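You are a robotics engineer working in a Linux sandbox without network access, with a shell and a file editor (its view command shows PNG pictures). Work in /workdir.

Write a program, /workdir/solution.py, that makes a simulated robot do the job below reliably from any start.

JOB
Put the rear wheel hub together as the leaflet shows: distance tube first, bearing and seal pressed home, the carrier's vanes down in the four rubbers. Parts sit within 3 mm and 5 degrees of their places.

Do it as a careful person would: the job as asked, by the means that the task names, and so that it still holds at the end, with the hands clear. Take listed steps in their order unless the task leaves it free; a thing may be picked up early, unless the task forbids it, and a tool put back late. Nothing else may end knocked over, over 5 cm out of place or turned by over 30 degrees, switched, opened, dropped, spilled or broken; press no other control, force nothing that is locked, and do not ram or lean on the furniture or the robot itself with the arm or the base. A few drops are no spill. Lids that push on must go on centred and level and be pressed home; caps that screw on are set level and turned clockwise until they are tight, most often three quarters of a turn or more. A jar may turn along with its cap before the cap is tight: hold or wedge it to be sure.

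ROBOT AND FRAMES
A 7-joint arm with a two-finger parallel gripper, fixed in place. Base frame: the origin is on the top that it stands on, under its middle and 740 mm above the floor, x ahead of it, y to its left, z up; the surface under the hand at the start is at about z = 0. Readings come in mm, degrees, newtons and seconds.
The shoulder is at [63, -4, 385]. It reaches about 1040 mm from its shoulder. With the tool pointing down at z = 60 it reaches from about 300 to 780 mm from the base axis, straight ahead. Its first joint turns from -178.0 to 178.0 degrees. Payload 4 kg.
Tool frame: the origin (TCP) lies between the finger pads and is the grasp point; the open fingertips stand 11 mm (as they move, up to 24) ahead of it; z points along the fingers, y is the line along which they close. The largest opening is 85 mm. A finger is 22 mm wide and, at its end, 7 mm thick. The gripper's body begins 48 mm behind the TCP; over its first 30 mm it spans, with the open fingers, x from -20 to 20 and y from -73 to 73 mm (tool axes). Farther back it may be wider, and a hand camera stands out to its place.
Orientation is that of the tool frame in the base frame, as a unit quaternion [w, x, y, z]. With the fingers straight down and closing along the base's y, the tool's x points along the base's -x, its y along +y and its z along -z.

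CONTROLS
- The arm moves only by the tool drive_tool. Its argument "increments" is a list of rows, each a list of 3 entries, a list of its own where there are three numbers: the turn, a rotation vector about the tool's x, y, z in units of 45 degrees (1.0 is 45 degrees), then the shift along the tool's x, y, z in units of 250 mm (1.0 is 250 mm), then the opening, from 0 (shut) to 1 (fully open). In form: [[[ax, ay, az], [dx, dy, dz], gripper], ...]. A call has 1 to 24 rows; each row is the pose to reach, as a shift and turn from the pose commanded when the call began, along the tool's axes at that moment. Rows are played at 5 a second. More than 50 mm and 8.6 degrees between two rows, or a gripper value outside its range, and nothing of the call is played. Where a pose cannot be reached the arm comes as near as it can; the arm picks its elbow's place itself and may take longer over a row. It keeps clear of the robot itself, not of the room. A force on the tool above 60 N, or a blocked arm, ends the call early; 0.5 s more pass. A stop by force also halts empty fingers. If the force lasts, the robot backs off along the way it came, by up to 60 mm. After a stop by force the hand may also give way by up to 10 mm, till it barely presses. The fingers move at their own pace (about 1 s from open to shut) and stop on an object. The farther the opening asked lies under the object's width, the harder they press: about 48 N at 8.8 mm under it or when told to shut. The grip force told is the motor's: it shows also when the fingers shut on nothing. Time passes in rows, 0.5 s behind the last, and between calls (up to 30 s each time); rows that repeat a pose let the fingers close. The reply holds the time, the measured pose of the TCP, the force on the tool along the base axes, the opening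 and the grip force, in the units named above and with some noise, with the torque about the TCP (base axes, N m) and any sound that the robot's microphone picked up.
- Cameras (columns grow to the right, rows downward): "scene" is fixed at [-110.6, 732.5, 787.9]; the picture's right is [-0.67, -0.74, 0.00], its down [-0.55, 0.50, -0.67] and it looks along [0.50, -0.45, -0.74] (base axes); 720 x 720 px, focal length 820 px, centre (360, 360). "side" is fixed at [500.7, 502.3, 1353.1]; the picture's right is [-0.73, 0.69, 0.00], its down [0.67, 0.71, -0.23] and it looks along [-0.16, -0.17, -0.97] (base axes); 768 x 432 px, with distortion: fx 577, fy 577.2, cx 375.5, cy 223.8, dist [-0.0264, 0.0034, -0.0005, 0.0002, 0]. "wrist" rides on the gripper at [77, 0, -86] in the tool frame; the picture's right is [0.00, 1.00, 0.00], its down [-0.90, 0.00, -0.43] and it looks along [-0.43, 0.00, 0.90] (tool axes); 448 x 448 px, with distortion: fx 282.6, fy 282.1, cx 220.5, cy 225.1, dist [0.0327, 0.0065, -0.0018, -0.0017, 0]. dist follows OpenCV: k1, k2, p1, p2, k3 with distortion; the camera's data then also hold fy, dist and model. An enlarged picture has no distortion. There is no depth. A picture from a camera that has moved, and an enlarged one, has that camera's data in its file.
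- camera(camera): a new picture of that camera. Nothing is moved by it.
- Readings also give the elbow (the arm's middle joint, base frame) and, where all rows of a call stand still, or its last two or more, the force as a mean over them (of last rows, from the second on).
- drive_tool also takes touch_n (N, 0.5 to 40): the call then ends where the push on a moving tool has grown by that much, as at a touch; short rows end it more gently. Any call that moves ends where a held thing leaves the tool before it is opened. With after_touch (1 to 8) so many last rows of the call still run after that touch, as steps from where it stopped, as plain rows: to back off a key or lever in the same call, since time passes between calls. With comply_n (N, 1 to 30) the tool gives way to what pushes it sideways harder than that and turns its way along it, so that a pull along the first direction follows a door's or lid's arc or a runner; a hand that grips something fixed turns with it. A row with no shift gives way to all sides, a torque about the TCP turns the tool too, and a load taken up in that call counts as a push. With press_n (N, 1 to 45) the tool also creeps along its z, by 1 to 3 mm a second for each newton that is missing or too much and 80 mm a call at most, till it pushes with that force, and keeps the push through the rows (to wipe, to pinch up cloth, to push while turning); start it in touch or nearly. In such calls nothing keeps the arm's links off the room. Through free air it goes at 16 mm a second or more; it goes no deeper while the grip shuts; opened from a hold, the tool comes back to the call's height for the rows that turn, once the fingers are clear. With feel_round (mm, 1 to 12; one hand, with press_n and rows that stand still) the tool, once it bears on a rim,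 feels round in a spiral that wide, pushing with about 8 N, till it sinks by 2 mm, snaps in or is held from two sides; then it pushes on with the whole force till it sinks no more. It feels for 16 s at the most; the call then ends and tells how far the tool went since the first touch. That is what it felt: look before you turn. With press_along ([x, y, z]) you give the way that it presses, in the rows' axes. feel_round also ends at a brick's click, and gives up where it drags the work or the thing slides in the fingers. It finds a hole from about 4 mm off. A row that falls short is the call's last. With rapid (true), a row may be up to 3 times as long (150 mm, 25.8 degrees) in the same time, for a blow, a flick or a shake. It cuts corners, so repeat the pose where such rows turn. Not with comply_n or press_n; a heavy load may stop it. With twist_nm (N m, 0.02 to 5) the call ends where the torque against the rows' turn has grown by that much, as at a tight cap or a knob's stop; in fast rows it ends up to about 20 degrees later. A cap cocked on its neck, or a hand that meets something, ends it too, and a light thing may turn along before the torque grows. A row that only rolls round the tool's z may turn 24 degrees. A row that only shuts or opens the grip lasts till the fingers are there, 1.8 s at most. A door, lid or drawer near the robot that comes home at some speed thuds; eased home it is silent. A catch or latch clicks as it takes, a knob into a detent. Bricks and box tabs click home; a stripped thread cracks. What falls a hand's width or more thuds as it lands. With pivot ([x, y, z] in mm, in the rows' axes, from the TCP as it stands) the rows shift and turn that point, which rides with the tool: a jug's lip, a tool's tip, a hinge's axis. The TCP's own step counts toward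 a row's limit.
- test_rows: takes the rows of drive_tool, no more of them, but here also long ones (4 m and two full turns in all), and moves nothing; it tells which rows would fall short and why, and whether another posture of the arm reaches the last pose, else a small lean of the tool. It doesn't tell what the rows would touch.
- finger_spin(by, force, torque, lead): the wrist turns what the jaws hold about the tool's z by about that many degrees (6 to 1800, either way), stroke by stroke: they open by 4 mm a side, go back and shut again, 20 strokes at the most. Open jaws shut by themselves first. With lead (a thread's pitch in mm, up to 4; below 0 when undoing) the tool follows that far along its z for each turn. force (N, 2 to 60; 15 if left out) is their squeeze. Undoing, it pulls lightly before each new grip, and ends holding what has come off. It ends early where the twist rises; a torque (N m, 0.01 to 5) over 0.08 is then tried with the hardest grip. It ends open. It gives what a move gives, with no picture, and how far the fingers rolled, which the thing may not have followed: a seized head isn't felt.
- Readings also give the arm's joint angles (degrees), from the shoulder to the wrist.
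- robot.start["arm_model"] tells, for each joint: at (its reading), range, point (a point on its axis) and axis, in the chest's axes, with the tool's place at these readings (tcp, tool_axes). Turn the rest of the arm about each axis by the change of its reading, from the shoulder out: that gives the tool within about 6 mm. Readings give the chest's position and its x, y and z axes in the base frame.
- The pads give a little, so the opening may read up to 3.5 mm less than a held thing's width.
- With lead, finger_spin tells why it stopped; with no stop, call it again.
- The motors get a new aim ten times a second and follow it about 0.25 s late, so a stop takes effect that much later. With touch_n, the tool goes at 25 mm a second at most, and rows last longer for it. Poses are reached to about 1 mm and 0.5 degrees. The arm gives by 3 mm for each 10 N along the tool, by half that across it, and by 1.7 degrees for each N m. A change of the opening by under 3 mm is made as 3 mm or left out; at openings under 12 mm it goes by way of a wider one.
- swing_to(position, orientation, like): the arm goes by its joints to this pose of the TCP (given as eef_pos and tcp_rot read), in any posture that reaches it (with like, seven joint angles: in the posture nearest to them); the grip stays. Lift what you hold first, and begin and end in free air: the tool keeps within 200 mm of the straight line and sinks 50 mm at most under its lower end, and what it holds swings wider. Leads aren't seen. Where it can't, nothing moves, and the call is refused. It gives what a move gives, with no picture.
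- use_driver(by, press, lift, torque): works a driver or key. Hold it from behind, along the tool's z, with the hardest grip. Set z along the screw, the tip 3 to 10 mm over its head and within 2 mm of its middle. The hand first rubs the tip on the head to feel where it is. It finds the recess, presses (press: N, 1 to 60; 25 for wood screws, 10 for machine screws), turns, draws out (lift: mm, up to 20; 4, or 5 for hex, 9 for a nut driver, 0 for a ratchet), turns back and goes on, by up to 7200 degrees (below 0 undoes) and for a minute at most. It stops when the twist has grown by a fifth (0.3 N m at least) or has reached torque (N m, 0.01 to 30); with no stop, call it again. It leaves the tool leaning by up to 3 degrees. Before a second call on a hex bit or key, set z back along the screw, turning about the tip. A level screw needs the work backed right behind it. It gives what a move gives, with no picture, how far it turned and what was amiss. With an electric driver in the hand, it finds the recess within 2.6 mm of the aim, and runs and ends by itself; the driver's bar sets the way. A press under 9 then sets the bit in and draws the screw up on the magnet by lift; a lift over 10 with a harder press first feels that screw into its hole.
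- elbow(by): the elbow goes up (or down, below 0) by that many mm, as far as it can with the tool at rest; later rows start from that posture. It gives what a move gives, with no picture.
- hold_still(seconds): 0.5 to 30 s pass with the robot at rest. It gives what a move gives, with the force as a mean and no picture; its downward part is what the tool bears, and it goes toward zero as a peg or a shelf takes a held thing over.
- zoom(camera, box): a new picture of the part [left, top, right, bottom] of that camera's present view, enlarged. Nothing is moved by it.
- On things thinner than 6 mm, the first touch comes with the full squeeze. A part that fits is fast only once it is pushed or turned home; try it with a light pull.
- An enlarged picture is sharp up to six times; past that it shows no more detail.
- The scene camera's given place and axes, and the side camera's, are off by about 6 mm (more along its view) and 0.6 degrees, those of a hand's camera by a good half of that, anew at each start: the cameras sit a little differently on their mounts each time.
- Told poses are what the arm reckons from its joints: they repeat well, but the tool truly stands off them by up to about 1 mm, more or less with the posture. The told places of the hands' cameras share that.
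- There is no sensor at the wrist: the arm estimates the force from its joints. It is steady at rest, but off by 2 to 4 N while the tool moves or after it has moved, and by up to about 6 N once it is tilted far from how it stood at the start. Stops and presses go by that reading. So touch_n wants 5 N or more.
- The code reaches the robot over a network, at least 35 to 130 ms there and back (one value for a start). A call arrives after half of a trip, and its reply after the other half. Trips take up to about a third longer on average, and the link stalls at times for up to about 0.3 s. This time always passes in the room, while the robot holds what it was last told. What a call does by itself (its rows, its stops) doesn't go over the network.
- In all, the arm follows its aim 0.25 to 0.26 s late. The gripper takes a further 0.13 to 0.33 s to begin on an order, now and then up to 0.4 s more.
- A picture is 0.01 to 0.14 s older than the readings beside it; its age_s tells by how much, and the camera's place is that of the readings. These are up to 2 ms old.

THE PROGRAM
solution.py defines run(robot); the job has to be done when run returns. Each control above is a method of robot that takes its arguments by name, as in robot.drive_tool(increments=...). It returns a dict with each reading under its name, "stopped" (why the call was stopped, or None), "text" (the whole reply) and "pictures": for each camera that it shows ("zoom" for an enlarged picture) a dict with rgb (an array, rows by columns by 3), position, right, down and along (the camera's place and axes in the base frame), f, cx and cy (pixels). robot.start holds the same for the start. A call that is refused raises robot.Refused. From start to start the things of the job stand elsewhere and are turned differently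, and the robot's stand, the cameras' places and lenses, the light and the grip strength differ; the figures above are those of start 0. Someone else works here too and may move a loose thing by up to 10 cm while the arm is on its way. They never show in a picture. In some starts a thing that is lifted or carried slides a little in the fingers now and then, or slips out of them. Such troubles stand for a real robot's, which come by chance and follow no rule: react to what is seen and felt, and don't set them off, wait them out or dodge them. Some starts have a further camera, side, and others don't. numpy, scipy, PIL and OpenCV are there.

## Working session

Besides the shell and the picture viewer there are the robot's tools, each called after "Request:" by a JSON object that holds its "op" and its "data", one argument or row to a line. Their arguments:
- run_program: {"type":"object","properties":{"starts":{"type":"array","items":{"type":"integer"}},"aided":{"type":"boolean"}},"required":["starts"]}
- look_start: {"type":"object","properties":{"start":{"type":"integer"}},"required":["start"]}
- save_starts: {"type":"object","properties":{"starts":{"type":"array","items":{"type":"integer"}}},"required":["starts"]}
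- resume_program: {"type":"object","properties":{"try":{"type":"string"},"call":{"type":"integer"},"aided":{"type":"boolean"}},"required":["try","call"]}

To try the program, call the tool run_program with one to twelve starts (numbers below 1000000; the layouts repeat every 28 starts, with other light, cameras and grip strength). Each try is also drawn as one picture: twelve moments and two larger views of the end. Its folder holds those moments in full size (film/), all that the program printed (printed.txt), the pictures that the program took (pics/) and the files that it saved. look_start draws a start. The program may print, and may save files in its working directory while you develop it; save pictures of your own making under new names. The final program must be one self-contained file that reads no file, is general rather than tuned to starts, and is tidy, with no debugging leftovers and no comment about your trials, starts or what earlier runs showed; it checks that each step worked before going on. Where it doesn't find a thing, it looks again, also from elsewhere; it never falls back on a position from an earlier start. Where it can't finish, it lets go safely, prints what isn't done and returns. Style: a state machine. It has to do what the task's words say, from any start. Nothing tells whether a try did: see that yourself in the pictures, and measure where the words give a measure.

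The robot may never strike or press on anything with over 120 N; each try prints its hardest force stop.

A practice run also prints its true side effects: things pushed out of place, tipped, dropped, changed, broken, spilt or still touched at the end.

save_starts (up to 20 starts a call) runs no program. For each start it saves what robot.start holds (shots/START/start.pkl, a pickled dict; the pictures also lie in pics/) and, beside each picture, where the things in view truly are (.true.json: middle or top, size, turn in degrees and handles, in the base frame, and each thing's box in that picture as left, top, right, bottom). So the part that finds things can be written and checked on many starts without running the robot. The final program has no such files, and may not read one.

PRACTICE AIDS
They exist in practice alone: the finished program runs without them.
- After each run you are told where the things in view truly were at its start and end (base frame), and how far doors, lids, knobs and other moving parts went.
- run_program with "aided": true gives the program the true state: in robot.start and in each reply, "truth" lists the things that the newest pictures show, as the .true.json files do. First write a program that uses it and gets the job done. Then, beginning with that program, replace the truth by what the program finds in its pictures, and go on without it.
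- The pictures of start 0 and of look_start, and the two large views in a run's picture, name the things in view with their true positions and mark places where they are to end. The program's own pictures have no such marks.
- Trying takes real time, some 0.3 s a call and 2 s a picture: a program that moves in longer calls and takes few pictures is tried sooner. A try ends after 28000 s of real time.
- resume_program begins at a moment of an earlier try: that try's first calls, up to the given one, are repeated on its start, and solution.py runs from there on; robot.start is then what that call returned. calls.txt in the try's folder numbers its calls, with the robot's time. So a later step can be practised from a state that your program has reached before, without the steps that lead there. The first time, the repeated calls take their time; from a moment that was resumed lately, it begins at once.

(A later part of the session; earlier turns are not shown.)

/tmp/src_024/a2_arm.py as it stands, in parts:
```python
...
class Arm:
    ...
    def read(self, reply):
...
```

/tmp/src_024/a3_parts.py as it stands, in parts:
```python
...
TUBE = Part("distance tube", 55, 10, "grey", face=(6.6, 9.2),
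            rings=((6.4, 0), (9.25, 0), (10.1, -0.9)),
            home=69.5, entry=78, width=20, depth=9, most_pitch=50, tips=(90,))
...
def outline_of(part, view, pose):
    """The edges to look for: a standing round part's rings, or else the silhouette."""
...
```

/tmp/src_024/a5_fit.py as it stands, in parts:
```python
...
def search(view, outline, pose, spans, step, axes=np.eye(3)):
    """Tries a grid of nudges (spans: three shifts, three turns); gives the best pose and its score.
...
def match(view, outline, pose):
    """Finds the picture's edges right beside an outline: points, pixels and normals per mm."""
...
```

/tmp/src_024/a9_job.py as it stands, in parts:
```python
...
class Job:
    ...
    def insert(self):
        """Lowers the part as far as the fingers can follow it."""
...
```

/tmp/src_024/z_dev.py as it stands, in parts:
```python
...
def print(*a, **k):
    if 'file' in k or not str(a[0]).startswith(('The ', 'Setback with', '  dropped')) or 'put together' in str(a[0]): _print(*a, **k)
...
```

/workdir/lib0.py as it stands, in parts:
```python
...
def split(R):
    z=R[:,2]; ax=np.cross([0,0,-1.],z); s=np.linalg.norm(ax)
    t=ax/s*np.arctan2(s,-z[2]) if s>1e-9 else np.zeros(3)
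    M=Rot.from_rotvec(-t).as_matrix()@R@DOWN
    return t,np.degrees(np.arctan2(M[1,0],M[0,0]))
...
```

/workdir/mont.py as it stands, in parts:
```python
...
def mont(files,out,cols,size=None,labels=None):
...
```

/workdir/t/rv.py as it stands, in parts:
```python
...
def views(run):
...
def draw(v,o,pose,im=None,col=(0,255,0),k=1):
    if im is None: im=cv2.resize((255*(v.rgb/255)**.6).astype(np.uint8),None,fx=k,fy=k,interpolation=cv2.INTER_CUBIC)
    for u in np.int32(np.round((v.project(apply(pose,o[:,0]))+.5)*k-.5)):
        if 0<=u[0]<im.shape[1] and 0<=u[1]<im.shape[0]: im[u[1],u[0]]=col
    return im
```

```bash
cd /workdir && sed 's/  */ /g' runs/024_start30/log.txt | cut -c1-190 | awk '$1>575 && $1<800'
```

```text
 575.6 INSPECT_HUB rubber call 410
 581.6 travel [393.7 175.9 299.3] y-11.2 l14.7 q [ 37 11 0 119 16 42 -59]
 581.6 fit_standing hub [442.1 165.8 78. ] y-14.4 l0.0 moved [ 0.1 -0.4 0. ] s0.65 err [-0.9 -0.2 -0. ] yaw 165.0 tilt 0 f078
 581.6 turn -14.6 s0.90
 581.6 filled_pockets {0, 1, 2, 3} [(-1.52, -1.5), (-1.59, -1.56), (-1.53, -1.59), (-1.49, -1.49)]
 581.6 TICK_OFF rubber call 413
 581.6 FIND_PART sprocket carrier call 413
 587.4 travel [617.7 388.2 297.9] y100.2 l4.6 q [ 29 59 -17 32 10 88 63]
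 587.4 note wrist [('carr', 0.68, 627, 332)]
 587.4 fit_standing sprocket carrier [627.2 332.2 54. ] y0.0 l0.0 moved [-0.1 -0.5 0. ] s0.74 err [0.2 0.2 0. ] yaw -170.0 tilt 0 f079
 587.4 turn 10.0 s0.90
 587.4 PLAN_GRASP sprocket carrier call 417
 592.2 travel [584.7 307.6 298.1] y30.3 l14.7 q [30 35 -1 79 1 51 -1]
 592.2 grasp yaw 40 pitch 0 tipping 0 w 48 aside 0 direct 1 t0.0 gaps 99 91 solid 114
 592.2 APPROACH sprocket carrier call 420
 596.0 travel [626.6 332.4 89.5] y40.1 l0.3 q [29 66 -3 53 3 61 8]
 596.0 fit_standing sprocket carrier [627.1 332.5 54. ] y10.0 l0.0 moved [-0.1 0.3 0. ] s0.68 err [0.1 0.5 0. ] yaw -170.0 tilt 0 f080
 596.0 turn 9.9 s0.79
 597.3 settle res [ 0.4 -0.1 1.9] [ 0.1 -0.3 -0.1]
 598.7 lower left -0.1 push 1.2 at [626. 332.3 79.7] off [-1.1 -0.2] 
 598.7 fit_standing sprocket carrier [626.9 332.2 54. ] y9.9 l0.0 moved [-0.1 -0.3 0. ] s0.68 err [-0.1 0.2 0. ] yaw -170.0 tilt 0 f081
 598.7 turn 10.0 s0.79
 601.9 settle res [-0.3 -0.1 -0. ] [ 0.1 0.3 -0.1]
 603.8 lower left 0.0 push 0.4 at [626.7 332. 61.4] off [-0.2 -0.2] 
 603.8 TAKE sprocket carrier call 430
 605.8 grip (0.0,) w 48.1 f 46 
 607.0 CARRY sprocket carrier call 432
 609.2 fit_held sprocket carrier [627. 332.6 195.3] y9.9 l0.2 moved [ 0.2 0.2 -0. ] s0.67 err [-1.1 -0.5 0.3] yaw -170.0 tilt 0 f082
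 609.2 ALIGN sprocket carrier call 434
 615.5 travel [379. 147.5 166.8] y15.6 l0.4 q [ 27 29 3 123 -2 29 -7]
 615.5 fit_standing hub [442. 166.1 78. ] y-14.6 l0.0 moved [-0.1 0.3 0. ] s0.56 err [-1. 0.1 -0. ] yaw 165.0 tilt 0 f083
 615.5 turn -14.8 s0.94
 619.6 settle res [-0.4 0.1 0.1] [0.2 0.2 0.4]
 619.6 fit_held sprocket carrier [443.3 166.1 147.9] y-14.5 l0.3 moved [0.9 0.1 0. ] s0.59 err [0.4 0. 0.9] yaw 166.0 tilt 1 f084
 623.2 settle res [-0.2 0. -0.7] [0.2 0.1 0.3]
 623.2 INSERT sprocket carrier call 444
 624.9 lower left 20.5 push -2.9 at [441.7 166. 147.1] off [1. 0.2] stopped in row 6: the force on
 624.9 !! SETBACK it does not go into its seat
 624.9 RECOVER sprocket carrier call 445
 626.1 grip (0.0,) w 48.1 f 46 
 626.1 CARRY sprocket carrier call 446
 627.5 fit_held sprocket carrier [441.4 165.6 197.5] y-14.1 l0.3 moved [-0.4 0. -0. ] s0.54 err [0.5 0.5 0.5] yaw 165.0 tilt 2 f085
 627.5 ALIGN sprocket carrier call 448
 631.7 travel [377.5 149. 167.4] y14.4 l0.4 q [ 27 29 2 123 -2 28 -9]
 631.7 fit_standing hub [442.5 166.2 78. ] y-14.8 l0.0 moved [0.4 0.1 0. ] s0.58 err [-0.5 0.2 -0. ] yaw 165.0 tilt 0 f086
 631.7 turn -14.8 s0.92
 636.8 settle res [-0.1 -0.1 -0.1] [-0.3 0. 0.1]
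 636.8 fit_held sprocket carrier [442.6 166.4 148.1] y-15.0 l0.1 moved [0.1 0.1 0. ] s0.55 err [0.6 0.5 1.1] yaw 165.0 tilt 2 f087
 642.4 settle res [-0.5 -0.3 -0.6] [-0.1 -0.1 0.3]
 642.4 INSERT sprocket carrier call 460
 644.2 lower left 19.6 push -7.4 at [442.8 166.7 146.2] off [1.4 0.8] stopped in row 6: the force on
 644.2 !! SETBACK it does not go into its seat
 644.2 RECOVER sprocket carrier call 461
 645.4 grip (0.0,) w 48.1 f 46 
 645.4 CARRY sprocket carrier call 462
 646.8 PARK sprocket carrier call 463
 651.5 travel [625.1 329.8 124.9] y38.8 l0.9 q [30 63 -3 53 3 64 7]
 655.9 lower left 3.8 push -4.0 at [624.8 328.7 62.4] off [183.4 162.8] stopped in row 18: the force o
 658.2 grip (56,) w 56.3 f 0 
 659.4 INSPECT_HUB sprocket carrier call 468
 665.1 travel [415.4 125.3 298.5] y58.4 l15.2 q [ -4 11 -17 119 -12 40 55]
 665.1 fit_standing hub [442.2 165.9 78. ] y-14.8 l0.0 moved [-0.3 -0.3 0. ] s0.65 err [-0.8 -0.1 -0. ] yaw 165.0 tilt 0 f088
 665.1 turn -14.6 s0.90
 665.1 FIND_PART sprocket carrier call 471
 669.2 travel [671. 296.6 299.8] y-39.7 l5.2 q [ 32 57 14 34 -7 88 -64]
 669.2 note wrist [('carr', 0.7, 625, 329)]
 669.2 fit_standing sprocket carrier [626.4 329.3 54. ] y0.0 l0.0 moved [0.5 0.1 0. ] s0.62 err [-0.6 -0.7 0. ] yaw -170.0 tilt 0 f089
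 669.2 turn 9.7 s0.86
 669.2 PLAN_GRASP sprocket carrier call 474
 673.0 travel [584.1 305.6 299.8] y30.1 l15.3 q [28 35 -4 80 4 50 -3]
 673.0 grasp yaw 40 pitch 0 tipping 0 w 48 aside 0 direct 1 t0.0 gaps 99 89 solid 111
 673.0 APPROACH sprocket carrier call 476
 676.8 travel [627. 329.6 91.3] y39.8 l0.4 q [28 66 -5 55 5 60 7]
 676.8 fit_standing sprocket carrier [626.3 329.6 54. ] y9.7 l0.0 moved [-0.1 0.4 0. ] s0.67 err [-0.7 -0.4 0. ] yaw -170.0 tilt 0 f090
 676.8 turn 9.7 s0.77
 679.1 settle res [ 0.1 -0.2 0.3] [0. 0. 0.2]
 680.5 lower left 0.3 push 1.6 at [626.6 330. 80.1] off [0.3 0.4] 
 680.5 fit_standing sprocket carrier [626.3 329.5 54. ] y9.7 l0.0 moved [ 0. -0.1 0. ] s0.67 err [-0.7 -0.5 0. ] yaw -170.0 tilt 0 f091
 680.5 turn 9.7 s0.79
 684.9 settle res [-0.2 -0.7 -0.3] [ 0. 0. -0.3]
 686.7 lower left -0.4 push -1.9 at [626.3 329.3 61. ] off [ 0. -0.2] 
 686.7 TAKE sprocket carrier call 488
 688.5 grip (0.0,) w 48.1 f 46 
 689.7 CARRY sprocket carrier call 490
 691.9 fit_held sprocket carrier [625.2 329.8 196.9] y9.6 l0.2 moved [ 0. -0. 0.] s0.66 err [-0.9 -0.3 -0.1] yaw -170.0 tilt 0 f092
 691.9 ALIGN sprocket carrier call 492
 697.4 travel [379.9 149.1 165.8] y16.0 l0.4 q [ 24 29 -1 123 1 28 -10]
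 697.4 fit_standing hub [442.1 166.2 78. ] y-14.6 l0.0 moved [-0. 0.3 0. ] s0.57 err [-0.9 0.2 -0. ] yaw 165.0 tilt 0 f093
 697.4 turn -14.8 s0.95
 699.4 settle res [ 0.1 -0.2 1.3] [0.1 0.2 0.1]
 699.4 fit_held sprocket carrier [442.1 166.4 146.7] y-14.8 l0.2 moved [ 0. -0. 0.] s0.61 err [-0.8 0.3 -0.3] yaw 165.0 tilt 1 f094
 702.1 settle res [ 0.1 -0.4 1.2] [0.1 0.2 0.1]
 702.1 INSERT sprocket carrier call 498
 704.0 lower left 14.4 push -6.1 at [448.2 167.8 140.3] off [6.2 1.7] stopped in row 7: the force on
 704.0 LET_GO sprocket carrier call 499
 705.6 grip (56,) w 56.3 f 0 
 706.8 PRESS_HOME sprocket carrier call 501
 713.4 settle res [-0.5 -0. -0.1] [ 0.5 -0.1 -0. ]
 715.5 lower left 18.2 push 2.1 at [442.5 167. 156. ] off [0.4 0.8] stopped in row 8: the force on
 718.1 press (25,) z 153.5 push 25.0 
 720.7 press (42,) z 153.3 push 41.6 
 722.6 !! SETBACK it stands 11.0 mm proud
 722.6 RECOVER sprocket carrier call 511
 723.8 grip (34,) w 34.5 f 0 
 725.4 grip (40.5,) w 40.3 f 0 
 727.6 INSPECT_HUB sprocket carrier call 514
 729.7 travel [392.1 173. 299.8] y-11.7 l15.0 q [ 40 10 5 120 14 40 -57]
 729.7 fit_standing hub [451.5 162.8 78. ] y-14.8 l0.0 moved [ 9.4 -3.4 0. ] s0.18 err [ 8.5 -3.2 -0. ] yaw 165.0 tilt 0 f095
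 729.7 fit_standing hub with its carrier [446.9 165.8 120. ] y-14.8 l0.0 moved [ 4.8 -0.4 0. ] s0.44 err [ -1.1 0.8 -44. ] yaw 165.0 tilt 13 f096
 729.7 PRESS_HOME sprocket carrier call 516
 735.6 settle res [-0.2 0.3 0.4] [-0.1 0.1 -0. ]
 737.7 lower left 18.5 push 2.6 at [447.4 166.1 156.3] off [0.5 0.3] stopped in row 7: the force on
 740.3 press (25,) z 156.2 push 24.9 
 742.9 press (42,) z 155.8 push 43.6 
 744.8 !! SETBACK it stands 13.5 mm proud
 744.8 RECOVER sprocket carrier call 525
 746.0 grip (34,) w 33.9 f 0 
 747.6 grip (39.9,) w 40.0 f 0 
 749.7 INSPECT_HUB sprocket carrier call 528
 751.0 travel [396.8 174. 299.6] y-12.1 l15.0 q [ 43 10 9 119 14 41 -57]
 751.0 fit_standing hub [455.8 161.9 78. ] y-14.8 l0.0 moved [ 8.9 -3.9 0. ] s0.21 err [12.8 -4.1 -0. ] yaw 165.0 tilt 0 f097
 751.0 fit_standing hub with its carrier [446.9 166.3 120. ] y-14.8 l0.0 moved [0. 0.6 0. ] s0.46 err [ -1.1 1.3 -44. ] yaw 165.0 tilt 13 f098
 751.0 PRESS_HOME sprocket carrier call 530
 756.9 settle res [-0.2 0.5 -0.3] [-0.1 -0.1 -0.1]
 759.0 lower left 18.6 push 2.0 at [446.8 166.4 156.4] off [-0.1 0.1] stopped in row 7: the force on
 761.6 press (25,) z 149.7 push 1.9 
 762.8 ~ drive_tool heard stop stopped in row 3: the held thing left the tool; the commanded pose is now the measured one w 32.5 [450.4, 169.5, 145.0]
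 762.8 press (42,) z 145.0 push 3.8 stopped in row 3: the held thing left the tool; the commande
 765.4 !! SETBACK it stands 2.7 mm proud
 765.4 RECOVER sprocket carrier call 540
 766.6 grip (34,) w 35.1 f 0 
 768.2 grip (41.1,) w 41.2 f 0 
 770.4 INSPECT_HUB sprocket carrier call 543
 773.4 travel [420.3 124.4 299.3] y58.2 l15.1 q [ -4 12 -16 118 -12 40 55]
 773.4 fit_standing hub [455.2 161.9 78. ] y-14.8 l0.0 moved [ 8.3 -4.5 0. ] s0.20 err [12.2 -4.1 -0. ] yaw 165.0 tilt 0 f099
 773.4 fit_standing hub with its carrier [446.4 166.1 120. ] y-14.8 l0.0 moved [-0.5 -0.3 0. ] s0.47 err [ -0.6 1.1 -44. ] yaw 165.0 tilt 13 f100
 773.4 PRESS_HOME sprocket carrier call 545
 777.4 settle res [ 0.2 -0.3 0.2] [-0. -0.2 0.1]
 779.7 lower left 13.6 push 2.8 at [445.8 165.7 151.4] off [-0.6 -0.4] stopped in row 9: the force on
 782.9 press (25,) z 140.9 push 25.2 
 784.0 ~ drive_tool heard stop stopped in row 4: the held thing left the tool; the commanded pose is now the measured one w 33.9 [447.3, 165.3, 166.0]
 785.0 INSPECT_HUB sprocket carrier call 552
 790.2 travel [397.7 175.6 300.8] y-11.6 l15.2 q [ 42 10 7 119 15 41 -58]
 790.2 fit_standing hub [453.3 160. 78. ] y-14.8 l0.0 moved [ 6.9 -6. 0. ] s0.19 err [ 8.3 -5. -0. ] yaw 165.0 tilt 0 f101
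 790.2 fit_standing hub with its carrier [449.3 164.2 120. ] y-14.8 l0.0 moved [ 2.8 -1.9 0. ] s0.47 err [ -0.7 1.2 -44. ] yaw 165.0 tilt 13 f102
 790.2 TICK_OFF sprocket carrier call 555
 790.2 FIND_PART dust seal call 555
 792.9 travel [623. 190.1 300. ] y18.9 l39.7 q [ 16 25 -4 111 19 4 -18]
 792.9 note wrist [('seal', 0.62, 798, 255)]
 792.9 fit_standing dust seal [801.4 256.1 9. ] y0.0 l0.0 moved [2.6 0.7 0. ] s0.82 err [-0.6 -0.9 -0.5] yaw 47.0 tilt 0 f103
 792.9 PLAN_GRASP dust seal call 558
 795.7 travel [773.2 246. 300.3] y19.1 l25.0 q [ 13 50 -14 55 14 51 -7]
 795.7 grasp yaw 15 pitch -16 tipping 0 w 21 aside 0 direct 0 t0.0 gaps 99 60 solid 181
 795.7 PLAN_PARKING dust seal call 560
 798.1 travel [547.9 184. 300.3] y20.6 l15.1 q [ 9 26 -16 97 11 43 -9]
```

```bash
cd /workdir && sed 's/  */ /g' runs/024_start30/log.txt | cut -c1-170 | awk '$1>312 && $1<450' | grep -E "fit_standing rubber|bridge|!!|~"; cat t/rv.py; cat t/crop.py; cat mont.py
```

```text
 317.9 ~ drive_tool heard thud
 317.9 !! SETBACK it is not in the fingers
 328.0 fit_standing rubber [ 294.7 -172.2 28. ] y-143.5 l0.0 moved [-0.3 -0.2 0. ] s0.95 err [-1.3 -0.2 0. ] yaw -144.0 tilt 0 f044
 328.0 fit_standing rubber [ 307.7 -169.2 15.4] y25.8 l90.0 moved [ 2.3 -7.1 0. ] s0.28 err [-0.9 -3.3 1.4] yaw -144.0 tilt 0 f045
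 328.0 fit_standing rubber [ 306.2 -167.7 15.4] y23.6 l90.0 moved [ 1.6 -6.3 0. ] s0.23 err [-2.7 -1.3 1.4] yaw -144.0 tilt 0 f046
 332.3 fit_standing rubber [ 294.8 -172. 28. ] y-143.6 l0.0 moved [0.1 0.2 0. ] s0.95 err [-1.2 -0. 0. ] yaw -144.0 tilt 0 f047
 332.3 bridge [0. 0. 1.] [(1021, 3.04), (1142, 4.73)]
 342.0 fit_standing rubber [ 295.1 -171.6 28. ] y-143.5 l0.0 moved [0.3 0.4 0. ] s0.95 err [-0.9 0.4 0. ] yaw -144.0 tilt 0 f048
 348.9 fit_standing rubber [ 295.2 -171.1 28. ] y-143.7 l0.0 moved [0.1 0.5 0. ] s0.94 err [-0.8 0.9 0. ] yaw -144.0 tilt 0 f049
 355.4 ~ drive_tool heard stop stopped in row 3: the held thing left the tool; the commanded pose is now the measured one w 0.0 [294.6, -173.5, 53.8]
 355.4 !! SETBACK it is not in the fingers
 384.9 fit_standing rubber [264. 129.6 28. ] y160.3 l0.0 moved [-0.5 -1.2 0. ] s0.86 err [ 0. -0.4 -0. ] yaw 160.0 tilt 180 f051
 384.9 fit_standing rubber [277.7 129.4 15.4] y-10.7 l90.0 moved [-0.2 3.9 0. ] s0.30 err [-0.1 2. 1.4] yaw 160.0 tilt 180 f052
 384.9 fit_standing rubber [276.4 128.3 15.4] y-9.6 l90.0 moved [-0.6 3.5 0. ] s0.22 err [-1.4 0.6 1.4] yaw 160.0 tilt 180 f053
 388.6 fit_standing rubber [263.8 129.4 28. ] y160.3 l0.0 moved [-0.2 -0.2 0. ] s0.79 err [-0.2 -0.6 -0. ] yaw 160.0 tilt 180 f054
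 388.6 bridge [0. 0. 1.] [(1054, 3.09), (1131, 3.43)]
 407.6 fit_standing rubber [264. 130.2 28. ] y160.2 l0.0 moved [0.2 0.8 0. ] s0.76 err [ 0. 0.2 -0. ] yaw 160.0 tilt 180 f055
 414.5 fit_standing rubber [264.2 130.3 28. ] y160.2 l0.0 moved [0.2 0.1 0. ] s0.75 err [ 0.2 0.3 -0. ] yaw 160.0 tilt 180 f056
 442.5 fit_standing rubber [392.3 -10.3 28. ] y179.8 l0.0 moved [ 0.3 -0.8 0. ] s0.80 err [ 0.3 -1.3 0. ] yaw 180.0 tilt 180 f058
 442.5 fit_standing rubber [407.4 -10.6 15.4] y-1.3 l90.0 moved [ 0.3 -0.9 0. ] s0.27 err [ 1.4 -1.3 1.4] yaw 180.0 tilt 180 f059
 442.5 fit_standing rubber [410. -10.4 15.4] y-0.2 l90.0 moved [ 3.7 -0.8 0. ] s0.32 err [ 4. -1.4 1.4] yaw 180.0 tilt 180 f060
 444.9 fit_standing rubber [392. -9.6 28. ] y179.8 l0.0 moved [-0.4 0.7 0. ] s0.80 err [-0. -0.6 -0. ] yaw 180.0 tilt 180 f061
 444.9 fit_standing rubber [409.5 -9.7 15.4] y-0.3 l90.0 moved [-0.5 0.7 0. ] s0.34 err [ 3.5 -0.7 1.4] yaw 180.0 tilt 180 f062
 444.9 bridge [0. 0. 1.] [(1060, 3.0), (1155, 3.71)]
import sys,glob,pickle,time,os; sys.path.insert(0,'/workdir')
exec(compile(''.join(open(f).read() for f in sorted(glob.glob('/workdir/src/a[1-9]*.py'))),'src','exec'))
from mont import mont
from PIL import Image
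np.set_printoptions(suppress=True,linewidth=200,precision=2)
PARTS={p.name.split()[-1]:p for p in (HUB,TUBE,BEARING,RUBBER,CARRIER,SEAL,COLLAR)}
def P(p): return '%s y%.1f l%.1f' % (p[:3, 3], heading(p[:, 0]), lean_of(p))
def views(run):
    d=glob.glob('/workdir/runs/'+run+'*')[0]; D=pickle.load(open(d+'/views.pkl','rb')); pics=sorted(glob.glob(d+'/pics/*zoom*.png')); out={}
    for e in D:
        rgb=e['rgb'] if 'rgb' in e else np.array(Image.open(pics[e['pic']-3]).convert('RGB'))
        v=View(dict(rgb=rgb,f=e['f'],cx=e['c'][0]+.5,cy=e['c'][1]+.5),e['eye'],e['tool']); v.e=e
        if v.tool is not None:
            for box in finger_boxes(e['w'] or 25.3): v.hide(apply(v.tool,box_corners(*box)))
        out[e['n']]=v
    return out
def draw(v,o,pose,im=None,col=(0,255,0),k=1):
    if im is None: im=cv2.resize((255*(v.rgb/255)**.6).astype(np.uint8),None,fx=k,fy=k,interpolation=cv2.INTER_CUBIC)
    for u in np.int32(np.round((v.project(apply(pose,o[:,0]))+.5)*k-.5)):
        if 0<=u[0]<im.shape[1] and 0<=u[1]<im.shape[0]: im[u[1],u[0]]=col
    return im
import sys,glob,json; sys.path.insert(0,'/workdir/t')
from rv import *
def picview(png):
    j=json.load(open(png[:-4]+'.json')); j['rgb']=np.array(Image.open(png).convert('RGB'))
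    return View(j,Eyes.told_eye(j)), j
def crops(run,pt,first,size=120,n=8,minscale=0.9):
    out=[]
    for png in sorted(glob.glob('/workdir/runs/'+run+'/pics/*zoom.png')):
        k=int(os.path.basename(png)[:3])
        if k<first: continue
        v,j=picview(png); u=v.project(np.array(pt,float)); s=v.scale_at(np.array(pt,float)); h=int(s*size/2)
        if s>minscale and (u>h*.6).all() and (u<v.rgb.shape[0]-h*.6).all() and apply(inverse(v.eye),np.array(pt,float))[2]>0:
            im=cv2.getRectSubPix(v.rgb,(2*h,2*h),tuple(map(float,u))); f='/tmp/c_%s_%d.png'%(run[-3:],k)
            Image.fromarray(cv2.resize(im,(300,300),interpolation=cv2.INTER_CUBIC)).save(f); out.append(f)
            if len(out)>=n: break
    return out
if __name__=='__main__':
    print(open(glob.glob('/workdir/runs/020_start4/pics/*zoom.json')[0]).read()[:400])
    a=crops('020_start4',(744,-437,10),56,n=4)+crops('020_start11',(292,-228,15),338,n=4)
    mont('/tmp/m.png',4,300,a) if False else os.system('python3 /workdir/mont.py /tmp/m.png 4 300 '+' '.join(a))
import sys
from PIL import Image, ImageDraw
def mont(files,out,cols,size=None,labels=None):
    ims=[Image.open(f).convert('RGB') if isinstance(f,str) else Image.fromarray(f) for f in files]
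    if size: ims=[i.resize((size,int(size*i.height/i.width)),Image.LANCZOS) for i in ims]
    w=max(i.width for i in ims);h=max(i.height for i in ims)
    rows=(len(ims)+cols-1)//cols
    M=Image.new('RGB',(w*cols,h*rows))
    for k,i in enumerate(ims):
        M.paste(i,((k%cols)*w,(k//cols)*h))
        if labels: ImageDraw.Draw(M).text(((k%cols)*w+3,(k//cols)*h+3),str(labels[k]),fill=(0,255,255))
    M.save(out)
if __name__=='__main__':
    mont(sys.argv[4:],sys.argv[1],int(sys.argv[2]),int(sys.argv[3]) or None,[f.split('/')[-1] if 'shots' not in f else f.split('/')[1] for f in sys.argv[4:]])
```

```bash
cd /workdir && cat > t/d6.py <<'E'
import sys; sys.path.insert(0,'/workdir/t')
from rv import *
V=views('024_start30'); W=views('023_start5')
ims=[];lab=[]
for v,n in ((V,47),(V,54),(V,61),(V,44),(V,51),(V,55)):
    x=v[n]; ims.append((255*(x.rgb/255)**.6).astype(np.uint8)); lab.append(n)
mont(ims,'/tmp/m.png',3,400,lab)
E
python3 t/d6.py
```

```text
(no output)
```

View /tmp/m.png

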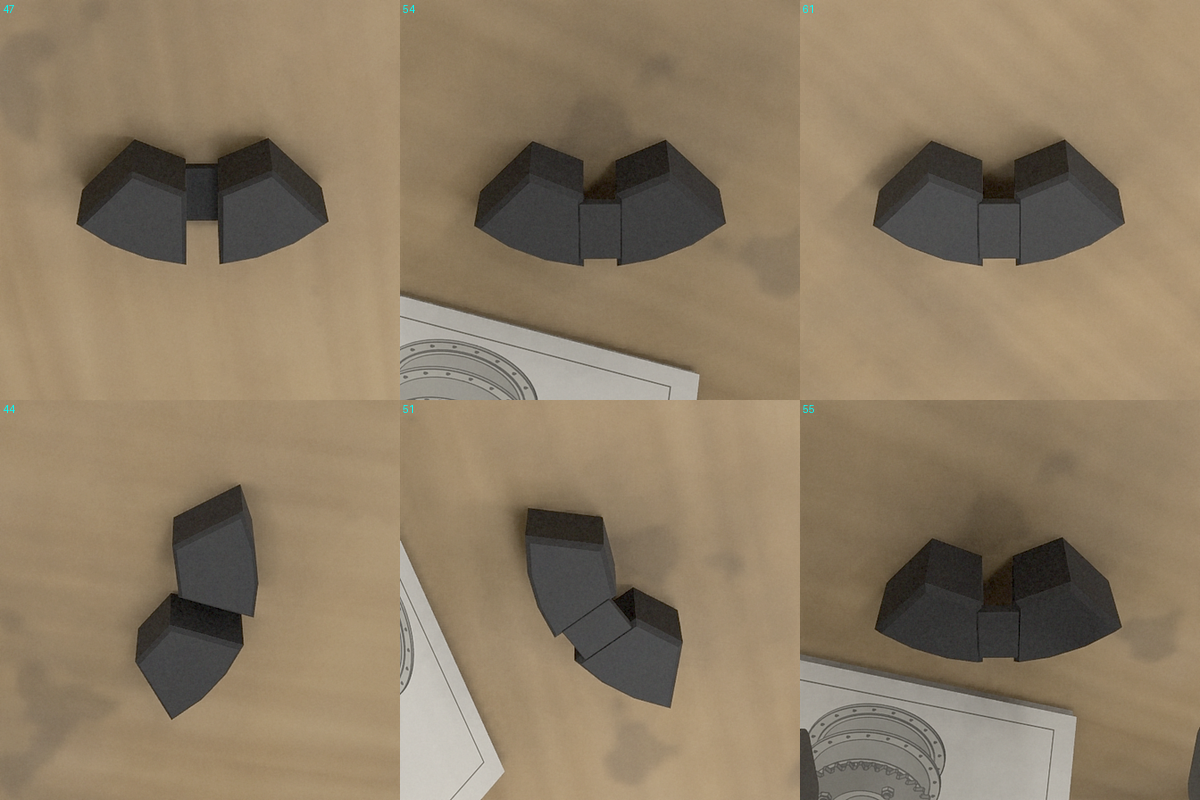

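```bash
cd /workdir && sed 's/  */ /g' runs/024_start33/log.txt | cut -c1-170 | awk '$1>455 && $1<520' | grep -v note; echo; sed 's/  */ /g' runs/024_start35/log.txt | cut -c1-170 | awk '$1>222 && $1<242' | grep -v note; echo; sed 's/  */ /g' runs/024_start31/log.txt | cut -c1-170 | awk '$1>510 && $1<580' | grep -v note; grep -h -A1 "left the to" runs/024*/log.txt runs/020*/log.txt | grep -o "w [0-9.]* \[.*" | sort | uniq
```

```text
 457.8 travel [ 406.5 -245.6 299.7] y-35.3 l20.2 q [-30 11 7 120 -4 29 4]
 457.8 fit_standing hub [ 411.5 -250.8 78. ] y9.5 l0.0 moved [-5.2 1.5 0. ] s0.17 err [-4.5 1.2 -0. ] yaw 10.0 tilt 0 f059
 457.8 fit_standing hub with its carrier [ 417.8 -252.4 120. ] y9.5 l0.0 moved [ 1.1 -0. 0. ] s0.72 err [ 0.8 -0.4 -33. ] yaw 99.0 tilt 0 f060
 457.8 TICK_OFF sprocket carrier call 329
 457.8 FIND_PART dust seal call 329
 460.3 travel [ 631.3 -309.6 300.3] y-28.5 l40.0 q [-28 31 1 101 -7 8 7]
 460.3 fit_standing dust seal [ 797.2 -400.1 9. ] y0.0 l0.0 moved [ 2.5 -1.1 0. ] s0.78 err [ 2.2 -1.1 -0.5] yaw -123.0 tilt 0 f061
 460.3 PLAN_GRASP dust seal call 332
 463.0 travel [ 770.8 -385.2 300.4] y-28.3 l24.9 q [-27 60 6 33 -6 62 2]
 463.0 grasp yaw 330 pitch -28 tipping 0 w 21 aside 0 direct 0 t0.0 gaps 99 12 solid 162
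 463.0 PLAN_PARKING dust seal call 334
 465.7 travel [ 514.9 -280.5 300.1] y-31.3 l15.1 q [-28 26 6 95 -5 44 5]
 467.6 travel [ 377.3 -224. 299.6] y-35.2 l15.2 q [-28 9 8 121 -3 35 3]
 467.6 parking [ 542.8 -127.4 4.5] up [0. 0. 1.] of 143 strain 0.0 t0.3 gaps 40 23 solid 26
 467.6 APPROACH dust seal call 338
 473.9 travel [ 791.7 -396.1 95.2] y-29.8 l27.9 q [-26 73 6 42 -7 37 2]
 473.9 fit_standing dust seal [ 796. -399.7 9. ] y0.0 l0.0 moved [-1.2 0.4 0. ] s0.80 err [ 1. -0.7 -0.5] yaw -123.0 tilt 0 f062
 478.2 settle res [ 0.1 -0.1 0.8] [ 0.1 -0. -0.1]
 481.9 lower left 0.5 push -1.1 at [ 790.8 -395.8 40.9] off [0.5 0.6] 
 481.9 fit_standing dust seal [ 795.8 -399.5 9. ] y0.0 l0.0 moved [-0.2 0.2 0. ] s0.77 err [ 0.8 -0.5 -0.5] yaw -123.0 tilt 0 f063
 486.0 settle res [0.3 0.1 0.1] [ 0.1 -0. -0.1]
 487.6 lower left -0.4 push 0.3 at [ 789.7 -395.9 27.9] off [-0.4 0.3] 
 487.6 TAKE dust seal call 352
 490.1 grip (21,) w 21.8 f 6 
 491.3 CARRY dust seal call 354
 493.9 PARK dust seal call 355
 498.5 travel [ 535.8 -124.3 92.9] y-20.5 l28.4 q [-11 46 2 126 -6 -20 -2]
 502.7 lower left 2.7 push 5.1 at [ 535.8 -124.5 27.8] off [-254.3 271.7] 
 504.5 grip (29,) w 29.2 f 0 
 505.7 INSPECT_HUB dust seal call 360
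 511.1 travel [ 376.5 -224. 300. ] y-35.2 l15.1 q [-19 9 20 121 -7 35 8]
 511.1 fit_standing hub with its carrier [ 417.7 -252.4 120. ] y9.5 l0.0 moved [-0.2 -0. 0. ] s0.82 err [ 0.7 -0.4 -33. ] yaw 99.0 tilt 0 f064
 511.1 FIND_PART dust seal call 363
 513.6 ~ drive_tool heard thud stop None w 85.0 [641.4, -153.1, 300.6]
 513.6 travel [ 641.4 -153.1 300.6] y-14.6 l0.1 q [-10 45 11 59 -8 77 5]
 516.4 travel [ 440.1 -268.7 300.3] y-35.0 l10.2 q [-23 21 17 103 -9 47 9]

 222.1 travel [ 379. -129.4 94. ] y38.4 l0.3 q [-19 40 5 126 -13 15 74]
 222.1 fit_standing rubber [ 381.4 -131.6 28. ] y128.5 l0.0 moved [-0.7 -0.4 0. ] s0.87 err [0.4 0.4 0. ] yaw 129.0 tilt 0 f033
 226.1 settle res [-0.5 -0.1 -0.3] [0.4 0. 0.1]
 228.9 lower left -0.4 push 1.6 at [ 380.1 -129.6 57.6] off [-0. 0.4] 
 228.9 fit_standing rubber [ 381.4 -131.9 28. ] y128.6 l0.0 moved [ 0.1 -0.3 0. ] s0.88 err [0.4 0.1 0. ] yaw 129.0 tilt 0 f034
 231.9 settle res [ 0.1 -0.1 -0.1] [-0.2 -0.1 0.1]
 233.7 lower left 0.1 push 0.5 at [ 380.1 -130.3 40.2] off [-0.1 -0. ] 
 233.7 TAKE rubber call 181
 235.4 grip (0.0,) w 25.7 f 40 
 236.6 CARRY rubber call 183
 238.3 ~ drive_tool heard thud
 238.3 !! SETBACK it is not in the fingers
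 238.3 RECOVER rubber call 184
 239.4 ~ drive_tool heard thud, thud stop None w 0.0 [379.9, -130.9, 175.7]
 239.4 grip (0.0,) w 0.0 f 32 
 241.0 grip (6.0,) w 5.9 f 0 

 510.7 travel [ 42.8 341.4 299.5] y92.6 l0.2 q [ 64 16 -35 113 11 54 -12]
 510.7 fit_standing dust seal [ 44.7 238.7 9. ] y0.0 l0.0 moved [ 0.3 -2.6 0. ] s0.82 err [ 0.7 -0.3 -0.5] yaw -171.0 tilt 0 f077
 510.7 PLAN_GRASP dust seal call 392
 517.6 travel [ 73.4 245. 299.8] y-166.3 l24.9 q [ 46 12 -20 122 -17 63 138]
 517.6 grasp yaw 90 pitch 16 tipping 0 w 21 aside 0 direct 0 t0.1 gaps 69 31 solid 6
 517.6 PLAN_PARKING dust seal call 395
 525.8 travel [291.2 238.2 299.9] y-32.2 l14.8 q [ 74 11 17 119 15 52 -99]
 528.5 travel [438.4 177.5 299.6] y25.4 l14.9 q [ 18 13 -8 116 4 36 -3]
 528.5 parking [457.9 374.2 4.5] up [-0. -0. 1.] of 96 strain 0.0 t0.2 gaps 62 25 solid 53
 528.5 APPROACH dust seal call 400
 536.9 travel [ 44.4 240.4 94.8] y90.0 l15.9 q [ 82 42 -15 129 20 27 -23]
 536.9 fit_standing dust seal [ 43.8 239.2 9. ] y0.0 l0.0 moved [-0.9 0.6 0. ] s0.77 err [-0.2 0.2 -0.5] yaw -171.0 tilt 0 f078
 540.0 settle res [ 0.1 -0.1 0.2] [-0.1 0. -0. ]
 543.6 lower left 0.4 push -0.3 at [ 43.6 241.6 40.3] off [-0.2 -0.2] 
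 543.6 fit_standing dust seal [ 43.7 239.2 9. ] y0.0 l0.0 moved [-0.1 -0.1 0. ] s0.70 err [-0.3 0.2 -0.5] yaw -171.0 tilt 0 f079
 545.6 settle res [ 0.1 0. -0.3] [ 0. -0.1 0. ]
 547.2 lower left -0.3 push 0.4 at [ 43.6 241.2 27.7] off [-0.1 -0.5] 
 547.2 TAKE dust seal call 413
 549.0 grip (21,) w 22.4 f 5 
 550.2 CARRY dust seal call 415
 552.7 PARK dust seal call 416
 557.7 travel [459.4 375.2 92.5] y40.3 l16.1 q [40 64 -6 62 4 71 -5]
 561.9 lower left 2.3 push 3.9 at [459.1 374.8 27.4] off [415.4 133.1] 
 563.8 grip (29,) w 29.7 f 1 
 565.0 INSPECT_HUB dust seal call 421
 570.6 travel [437.6 177.3 299.7] y25.4 l15.1 q [ 22 13 -3 116 2 36 -1]
 570.6 fit_standing hub with its carrier [482.8 199.2 120. ] y8.1 l0.0 moved [-0.1 0. 0. ] s0.84 err [ 0.8 -0.8 -33. ] yaw 8.0 tilt 0 f080
 570.6 FIND_PART dust seal call 424
 573.3 travel [532.7 445.3 299.4] y43.0 l0.3 q [41 53 -7 42 6 85 -3]
 575.4 travel [414.6 448.8 299.8] y51.4 l0.3 q [ 47 41 -10 67 7 72 -5]
 575.4 fit_standing dust seal [350. 368.9 9. ] y0.0 l0.0 moved [-0.2 0.7 0. ] s0.41 f081
 578.3 travel [507.4 210.4 300. ] y25.3 l9.8 q [23 24 -3 97 2 49 -1]
w 0.0 [294.6, -173.5, 53.8]
w 0.0 [331.7, -141.3, 205.4]
w 0.0 [355.2, 131.7, 204.7]
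w 0.0 [379.6, -130.9, 175.7]
w 0.0 [448.4, -271.4, 129.0]
w 0.0 [484.7, 112.6, 203.6]
w 0.0 [485.2, 376.6, 173.2]
w 0.0 [592.8, 99.6, 154.2]
w 0.0 [593.3, 99.5, 176.5]
w 0.0 [606.0, -339.9, 206.1]
w 0.0 [649.4, 203.0, 204.8]
w 0.0 [721.4, -386.7, 157.4]
w 0.0 [722.0, -386.5, 86.1]
w 20.8 [560.6, 231.9, 164.5]
w 21.2 [422.2, -292.9, 127.2]
w 21.8 [452.4, 166.5, 128.6]
w 24.3 [451.8, 166.6, 125.8]
w 24.5 [447.7, -271.3, 124.7]
w 28.0 [629.3, -260.9, 206.9]
w 28.3 [483.2, 200.7, 113.8]
w 32.5 [450.4, 169.5, 145.0]
w 33.5 [417.0, -251.9, 165.4]
w 33.7 [442.1, 165.2, 165.2]
w 33.9 [447.3, 165.3, 166.0]
w 34.0 [415.7, -322.8, 162.4]
w 34.3 [483.4, 199.5, 162.6]
w 34.4 [299.4, 231.0, 164.2]
w 34.8 [452.9, 167.0, 168.1]
w 35.1 [426.4, -269.1, 165.4]
w 35.2 [416.2, -252.0, 165.9]
```

```bash
cd /workdir && cat > t/slips.py <<'E'
import glob,re,sys
for f in sorted(sum([glob.glob('/workdir/runs/%s*/log.txt'%a) for a in sys.argv[1:]],[])):
    L=open(f).read().split('\n')
    for i,l in enumerate(L):
        if 'not in the fingers' in l:
            part=[x for x in L[:i] if re.match(r' *[\d.]+ TAKE',x)][-1]
            st=[x for x in L[:i] if re.match(r' *[\d.]+ [A-Z]{4}',x)][-1]
            g=[x for x in L[:i] if ' grip (' in x][-1]
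            at=[x for x in L[max(0,i-3):i+4] if re.search(r'w [\d.]+ \[',x)]
            name=part.split()[2:-2]
            nxt=[re.sub(r' +',' ',x) for x in L[i:] if re.search(r'(fit_standing|blob) '+' '.join(name),x) and 'tilt' in x and abs(float(re.search(r'err \[ *(-?[\d.]+)',x).group(1)))<6][:1]
            print(f.split('/')[-2],l.split()[0],' '.join(name),st.split()[1],'t+%.1f'%(float(l.split()[0])-float(part.split()[0])),re.search(r'f \d+',g).group(0),at and re.search(r'\[.*\]',at[0][at[0].rfind('w '):]).group(0),'->',nxt and (re.search(r'\[.*?\]',nxt[0]).group(0),re.search(r'tilt \d+',nxt[0]).group(0)))
E
python3 t/slips.py 01 020 024; cat runs/024_start35/calls.txt | sed -n 180,188p | cut -c1-200
```

```text
020_start11 118.3 bearing CARRY t+5.1 f 37 [593.3, 99.5, 176.5] -> ('[593.7 100. 12. ]', 'tilt 0')
020_start11 452.3 rubber CARRY t+5.2 f 36 [331.7, -141.3, 205.4] -> ('[ 288. -223.4 28. ]', 'tilt 90')
020_start4 67.5 distance tube CARRY t+4.8 f 38 [721.4, -386.7, 157.4] -> []
020_start5 425.0 sprocket carrier CARRY t+5.0 f 42 [629.3, -260.9, 206.9] -> ('[ 574.9 -325.4 54. ]', 'tilt 0')
024_start11 117.0 bearing CARRY t+5.1 f 37 [592.8, 99.6, 154.2] -> ('[600.8 85.3 12. ]', 'tilt 0')
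024_start30 317.9 rubber ALIGN t+7.2 f 47 [355.2, 131.7, 204.7] -> ('[ 294.7 -172.2 28. ]', 'tilt 0')
024_start30 355.4 rubber TAKE t+3.4 f 46 [294.6, -173.5, 53.8] -> ('[264. 129.6 28. ]', 'tilt 180')
024_start30 944.7 dust seal CARRY t+6.0 f 47 [649.4, 203.0, 204.8] -> ('[624.6 244.5 4.5]', 'tilt 0')
024_start31 243.0 rubber CARRY t+4.8 f 41 [485.2, 376.6, 173.2] -> ('[646.4 154.2 28. ]', 'tilt 0')
024_start35 238.3 rubber CARRY t+4.6 f 40 [379.6, -130.9, 175.7] -> ('[310.8 7.1 28. ]', 'tilt 0')
024_start36 451.4 rubber ALIGN t+8.6 f 45 [484.7, 112.6, 203.6] -> ('[362.8 51.5 28. ]', 'tilt 0')
024_start37 182.2 bearing ALIGN t+9.8 f 41 [448.4, -271.4, 129.0] -> ('[ 447.7 -271.1 82. ]', 'tilt 0')
024_start4 68.2 distance tube TAKE t+3.2 f 38 [722.0, -386.5, 86.1] -> ('[ 723.1 -387.4 55. ]', 'tilt 0')
024_start4 109.2 distance tube ALIGN t+7.2 f 38 [606.0, -339.9, 206.1] -> ('[ 670.2 -401.2 10. ]', 'tilt 90')
180 231.9 s drive_tool
181 233.7 s drive_tool
182 235.4 s drive_tool
183 236.6 s drive_tool
184 238.3 s drive_tool
185 239.4 s drive_tool
186 241.0 s drive_tool
187 243.1 s drive_tool
188 245.4 s drive_tool
```

```bash
cd /workdir && sed 's/  */ /g' runs/024_start4/log.txt | cut -c1-190 | awk '$1>134 && $1<146'; ls runs/024_start4/f02*; cat > t/d6.py <<'E'
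import sys; sys.path.insert(0,'/workdir/t')
from rv import *
V=views('024_start4')
ims=[];lab=[]
for n in (19,20,21,22,23,24):
    x=V[n]; ims.append(draw(x,outline_of(TUBE,x,x.e['pose']),x.e['pose'])); lab.append(n)
mont(ims,'/tmp/m.png',3,400,lab)
E
python3 t/d6.py
```

```text
 134.7 travel [ 385.7 -240. 299.4] y-36.2 l15.3 q [-36 11 2 118 -1 35 2]
 134.7 parking [ 650.8 -343.7 27.5] up [-0. 0. -1.] of 106 strain 0.0 t0.1 gaps 23 21 solid 15
 134.7 APPROACH distance tube call 107
 142.9 travel [ 666.6 -387.7 96.8] y109.8 l37.0 q [-22 63 -2 76 64 31 78]
 142.9 blob distance tube [ 671.1 -400.8 10. ] up [ 0.3 -0.9 0. ] s0.00 err [-0.9 0.2 0. ] yaw -158.0 tilt 90 f021
 142.9 !! SETBACK it is no longer where it was
 142.9 RECOVER distance tube call 110
 144.2 grip (33,) w 33.2 f 0 
 145.8 grip (39.2,) w 39.2 f 0 
runs/024_start4/f020_blob_tube.jpg
runs/024_start4/f021_blob_tube.jpg
runs/024_start4/f022_standing_hub.jpg
runs/024_start4/f023_blob_tube.jpg
runs/024_start4/f024_blob_tube.jpg
runs/024_start4/f025_blob_tube.jpg
runs/024_start4/f026_standing_hub.jpg
runs/024_start4/f027_blob_tube.jpg
runs/024_start4/f028_blob_tube.jpg
runs/024_start4/f029_blob_tube.jpg
```

View /tmp/m.png

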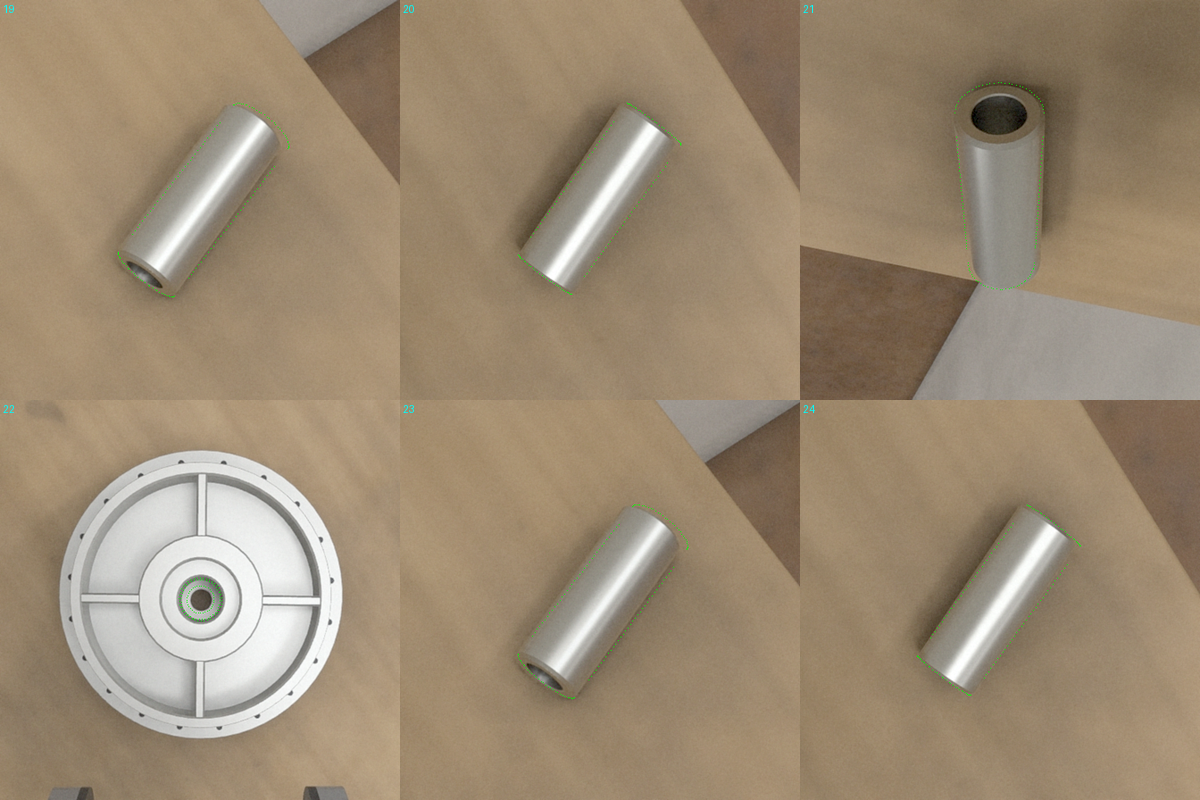

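```bash
cd /workdir && sed 's/  */ /g' runs/023_start6/log.txt | cut -c1-150 | awk '$1>190 && $1<232' | grep -v note; echo; grep -h -B4 -A7 "fell short" runs/023_start6/log.txt | sed 's/  */ /g' | cut -c1-150 | head -24; echo;  grep -h -B4 -A7 "fell short" runs/023_start12/log.txt | sed 's/  */ /g' | cut -c1-150 | head -14;  echo;  grep -h -B4 -A7 "fell short" runs/023_start5/log.txt | sed 's/  */ /g' | cut -c1-150 | head -14
```

```text
 190.5 lower left -0.6 push -1.0 at [536.5 36.8 51.9] off [-0.4 0.1] 
 190.5 blob distance tube [517.5 36.8 10. ] up [-1. 0. 0.] s0.62 err [-5.5 -0.2 0. ] yaw -90.0 tilt 90 f023
 194.3 settle res [0.4 1. 0.4] [ 0. -0.4 0.1]
 196.5 lower left -0.2 push -1.0 at [536.6 36. 27.6] off [-0.3 -0.7] 
 196.5 TAKE distance tube call 146
 198.4 grip (0.0,) w 19.9 f 37 
 199.6 CARRY distance tube call 148
 202.1 PARK distance tube call 149
 212.2 travel [581.5 105.5 105.7] y20.0 l52.6 q [ 3 59 -1 134 14 -65 5]
 216.1 lower left 12.3 push 1.5 at [581.6 105.6 50.2] off [44.7 68.9] stopped in row 17: the force o
 216.1 !! SETBACK something is in the way on the bench
 216.1 RECOVER distance tube call 155
 217.2 grip (0.0,) w 19.9 f 37 
 217.2 CARRY distance tube call 156
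 219.5 PARK distance tube call 157
 224.2 travel [582.2 105.1 105.3] y20.0 l52.6 q [ 3 59 -1 134 14 -65 5]
 228.0 lower left 12.2 push 3.3 at [582.3 105.2 50.1] off [45.4 68.5] stopped in row 17: the force o
 228.0 !! SETBACK something is in the way on the bench
 228.0 RECOVER distance tube call 161
 229.2 grip (0.0,) w 19.9 f 37 
 229.2 CARRY distance tube call 162
 231.5 PARK distance tube call 163

 966.1 DROPPED seal
 966.1 RECOVER dust seal call 734
 967.2 grip (0.0,) w 0.0 f 30 
 968.6 grip (6.0,) w 6.1 f 0 
 971.9 !! SETBACK the arm fell short of a pose
 971.9 RECOVER dust seal call 740
 973.0 grip (6.0,) w 6.1 f 0 
 974.6 grip (12.1,) w 12.0 f 0 
 977.6 !! SETBACK the arm fell short of a pose
 977.6 RECOVER dust seal call 746
 978.7 grip (12.1,) w 12.0 f 0 
 980.1 grip (18.0,) w 18.1 f 0 
 983.1 !! SETBACK the arm fell short of a pose
 983.1 RECOVER dust seal call 752
 984.2 grip (18.0,) w 18.1 f 0 
 985.6 grip (24.1,) w 23.9 f 0 
 989.0 INSPECT_HUB dust seal call 758
 992.6 travel [479.2 214.2 299.1] y27.3 l14.9 q [ 6 22 -28 106 17 41 -16]
 992.6 fit_standing hub [523.9 237.1 78. ] y33.5 l0.0 moved [ 0.5 -0.3 0. ] s0.53 f052
 992.6 turn 33.5 s0.72

 219.6 travel [156.5 297.4 300.2] y-37.0 l15.0 q [ 90 14 7 114 13 60 -127]
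 223.6 travel [230.4 362.3 300. ] y64.7 l14.8 q [ 57 11 -9 118 4 36 -3]
 223.6 parking [476.5 432.6 12.5] up [-0. 0. -1.] of 109 strain 0.2 t0.1 gaps 19 23 solid 12
 223.6 APPROACH collar call 164
 237.4 !! SETBACK the arm fell short of a pose
 237.4 RECOVER collar call 171
 238.6 grip (37.8,) w 38.5 f 0 
 240.2 grip (44.5,) w 44.4 f 0 
 242.7 INSPECT_HUB collar call 174
 250.4 travel [230.4 363.3 299.7] y64.6 l14.8 q [ 58 11 -8 118 3 36 -3]
 250.4 fit_standing hub [251.6 407.6 78. ] y19.5 l0.0 moved [0.1 0.1 0. ] s0.62 err [ 0.6 0.6 -0. ] yaw 19.0 tilt 0 f029
 250.4 turn 19.5 s0.88
--
 268.6 travel [243.6 253.8 299.6] y162.7 l14.9 q [ 34 14 -9 114 -12 60 127]

 628.3 travel [ 420.8 -361. 300. ] y-45.0 l15.0 q [-40 23 8 100 -5 42 5]
 630.0 travel [ 406.1 -244.9 300.4] y-35.1 l20.2 q [-32 11 4 120 -2 29 2]
 630.0 parking [ 466.1 -451.6 12.5] up [-0. 0. 1.] of 139 strain 0.0 t0.2 gaps 91 64 solid 15
 630.0 APPROACH collar call 552
 635.6 !! SETBACK the arm fell short of a pose
 635.6 RECOVER collar call 556
 636.8 grip (37.8,) w 38.0 f 0 
 638.4 grip (44.0,) w 44.0 f 0 
 638.4 INSPECT_HUB collar call 558
 641.0 travel [ 407. -245.5 300.3] y-35.1 l20.1 q [-43 12 -8 120 3 29 -2]
 641.0 fit_standing hub [ 416. -251.5 78. ] y9.5 l0.0 moved [-0.1 0.1 0. ] s0.59 err [-0. 0.5 -0. ] yaw 10.0 tilt 0 f035
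 641.0 turn 9.5 s0.75
--
 649.8 travel [ 423.2 -360.3 300.5] y-44.5 l15.2 q [-47 24 -3 100 2 42 -1]
```

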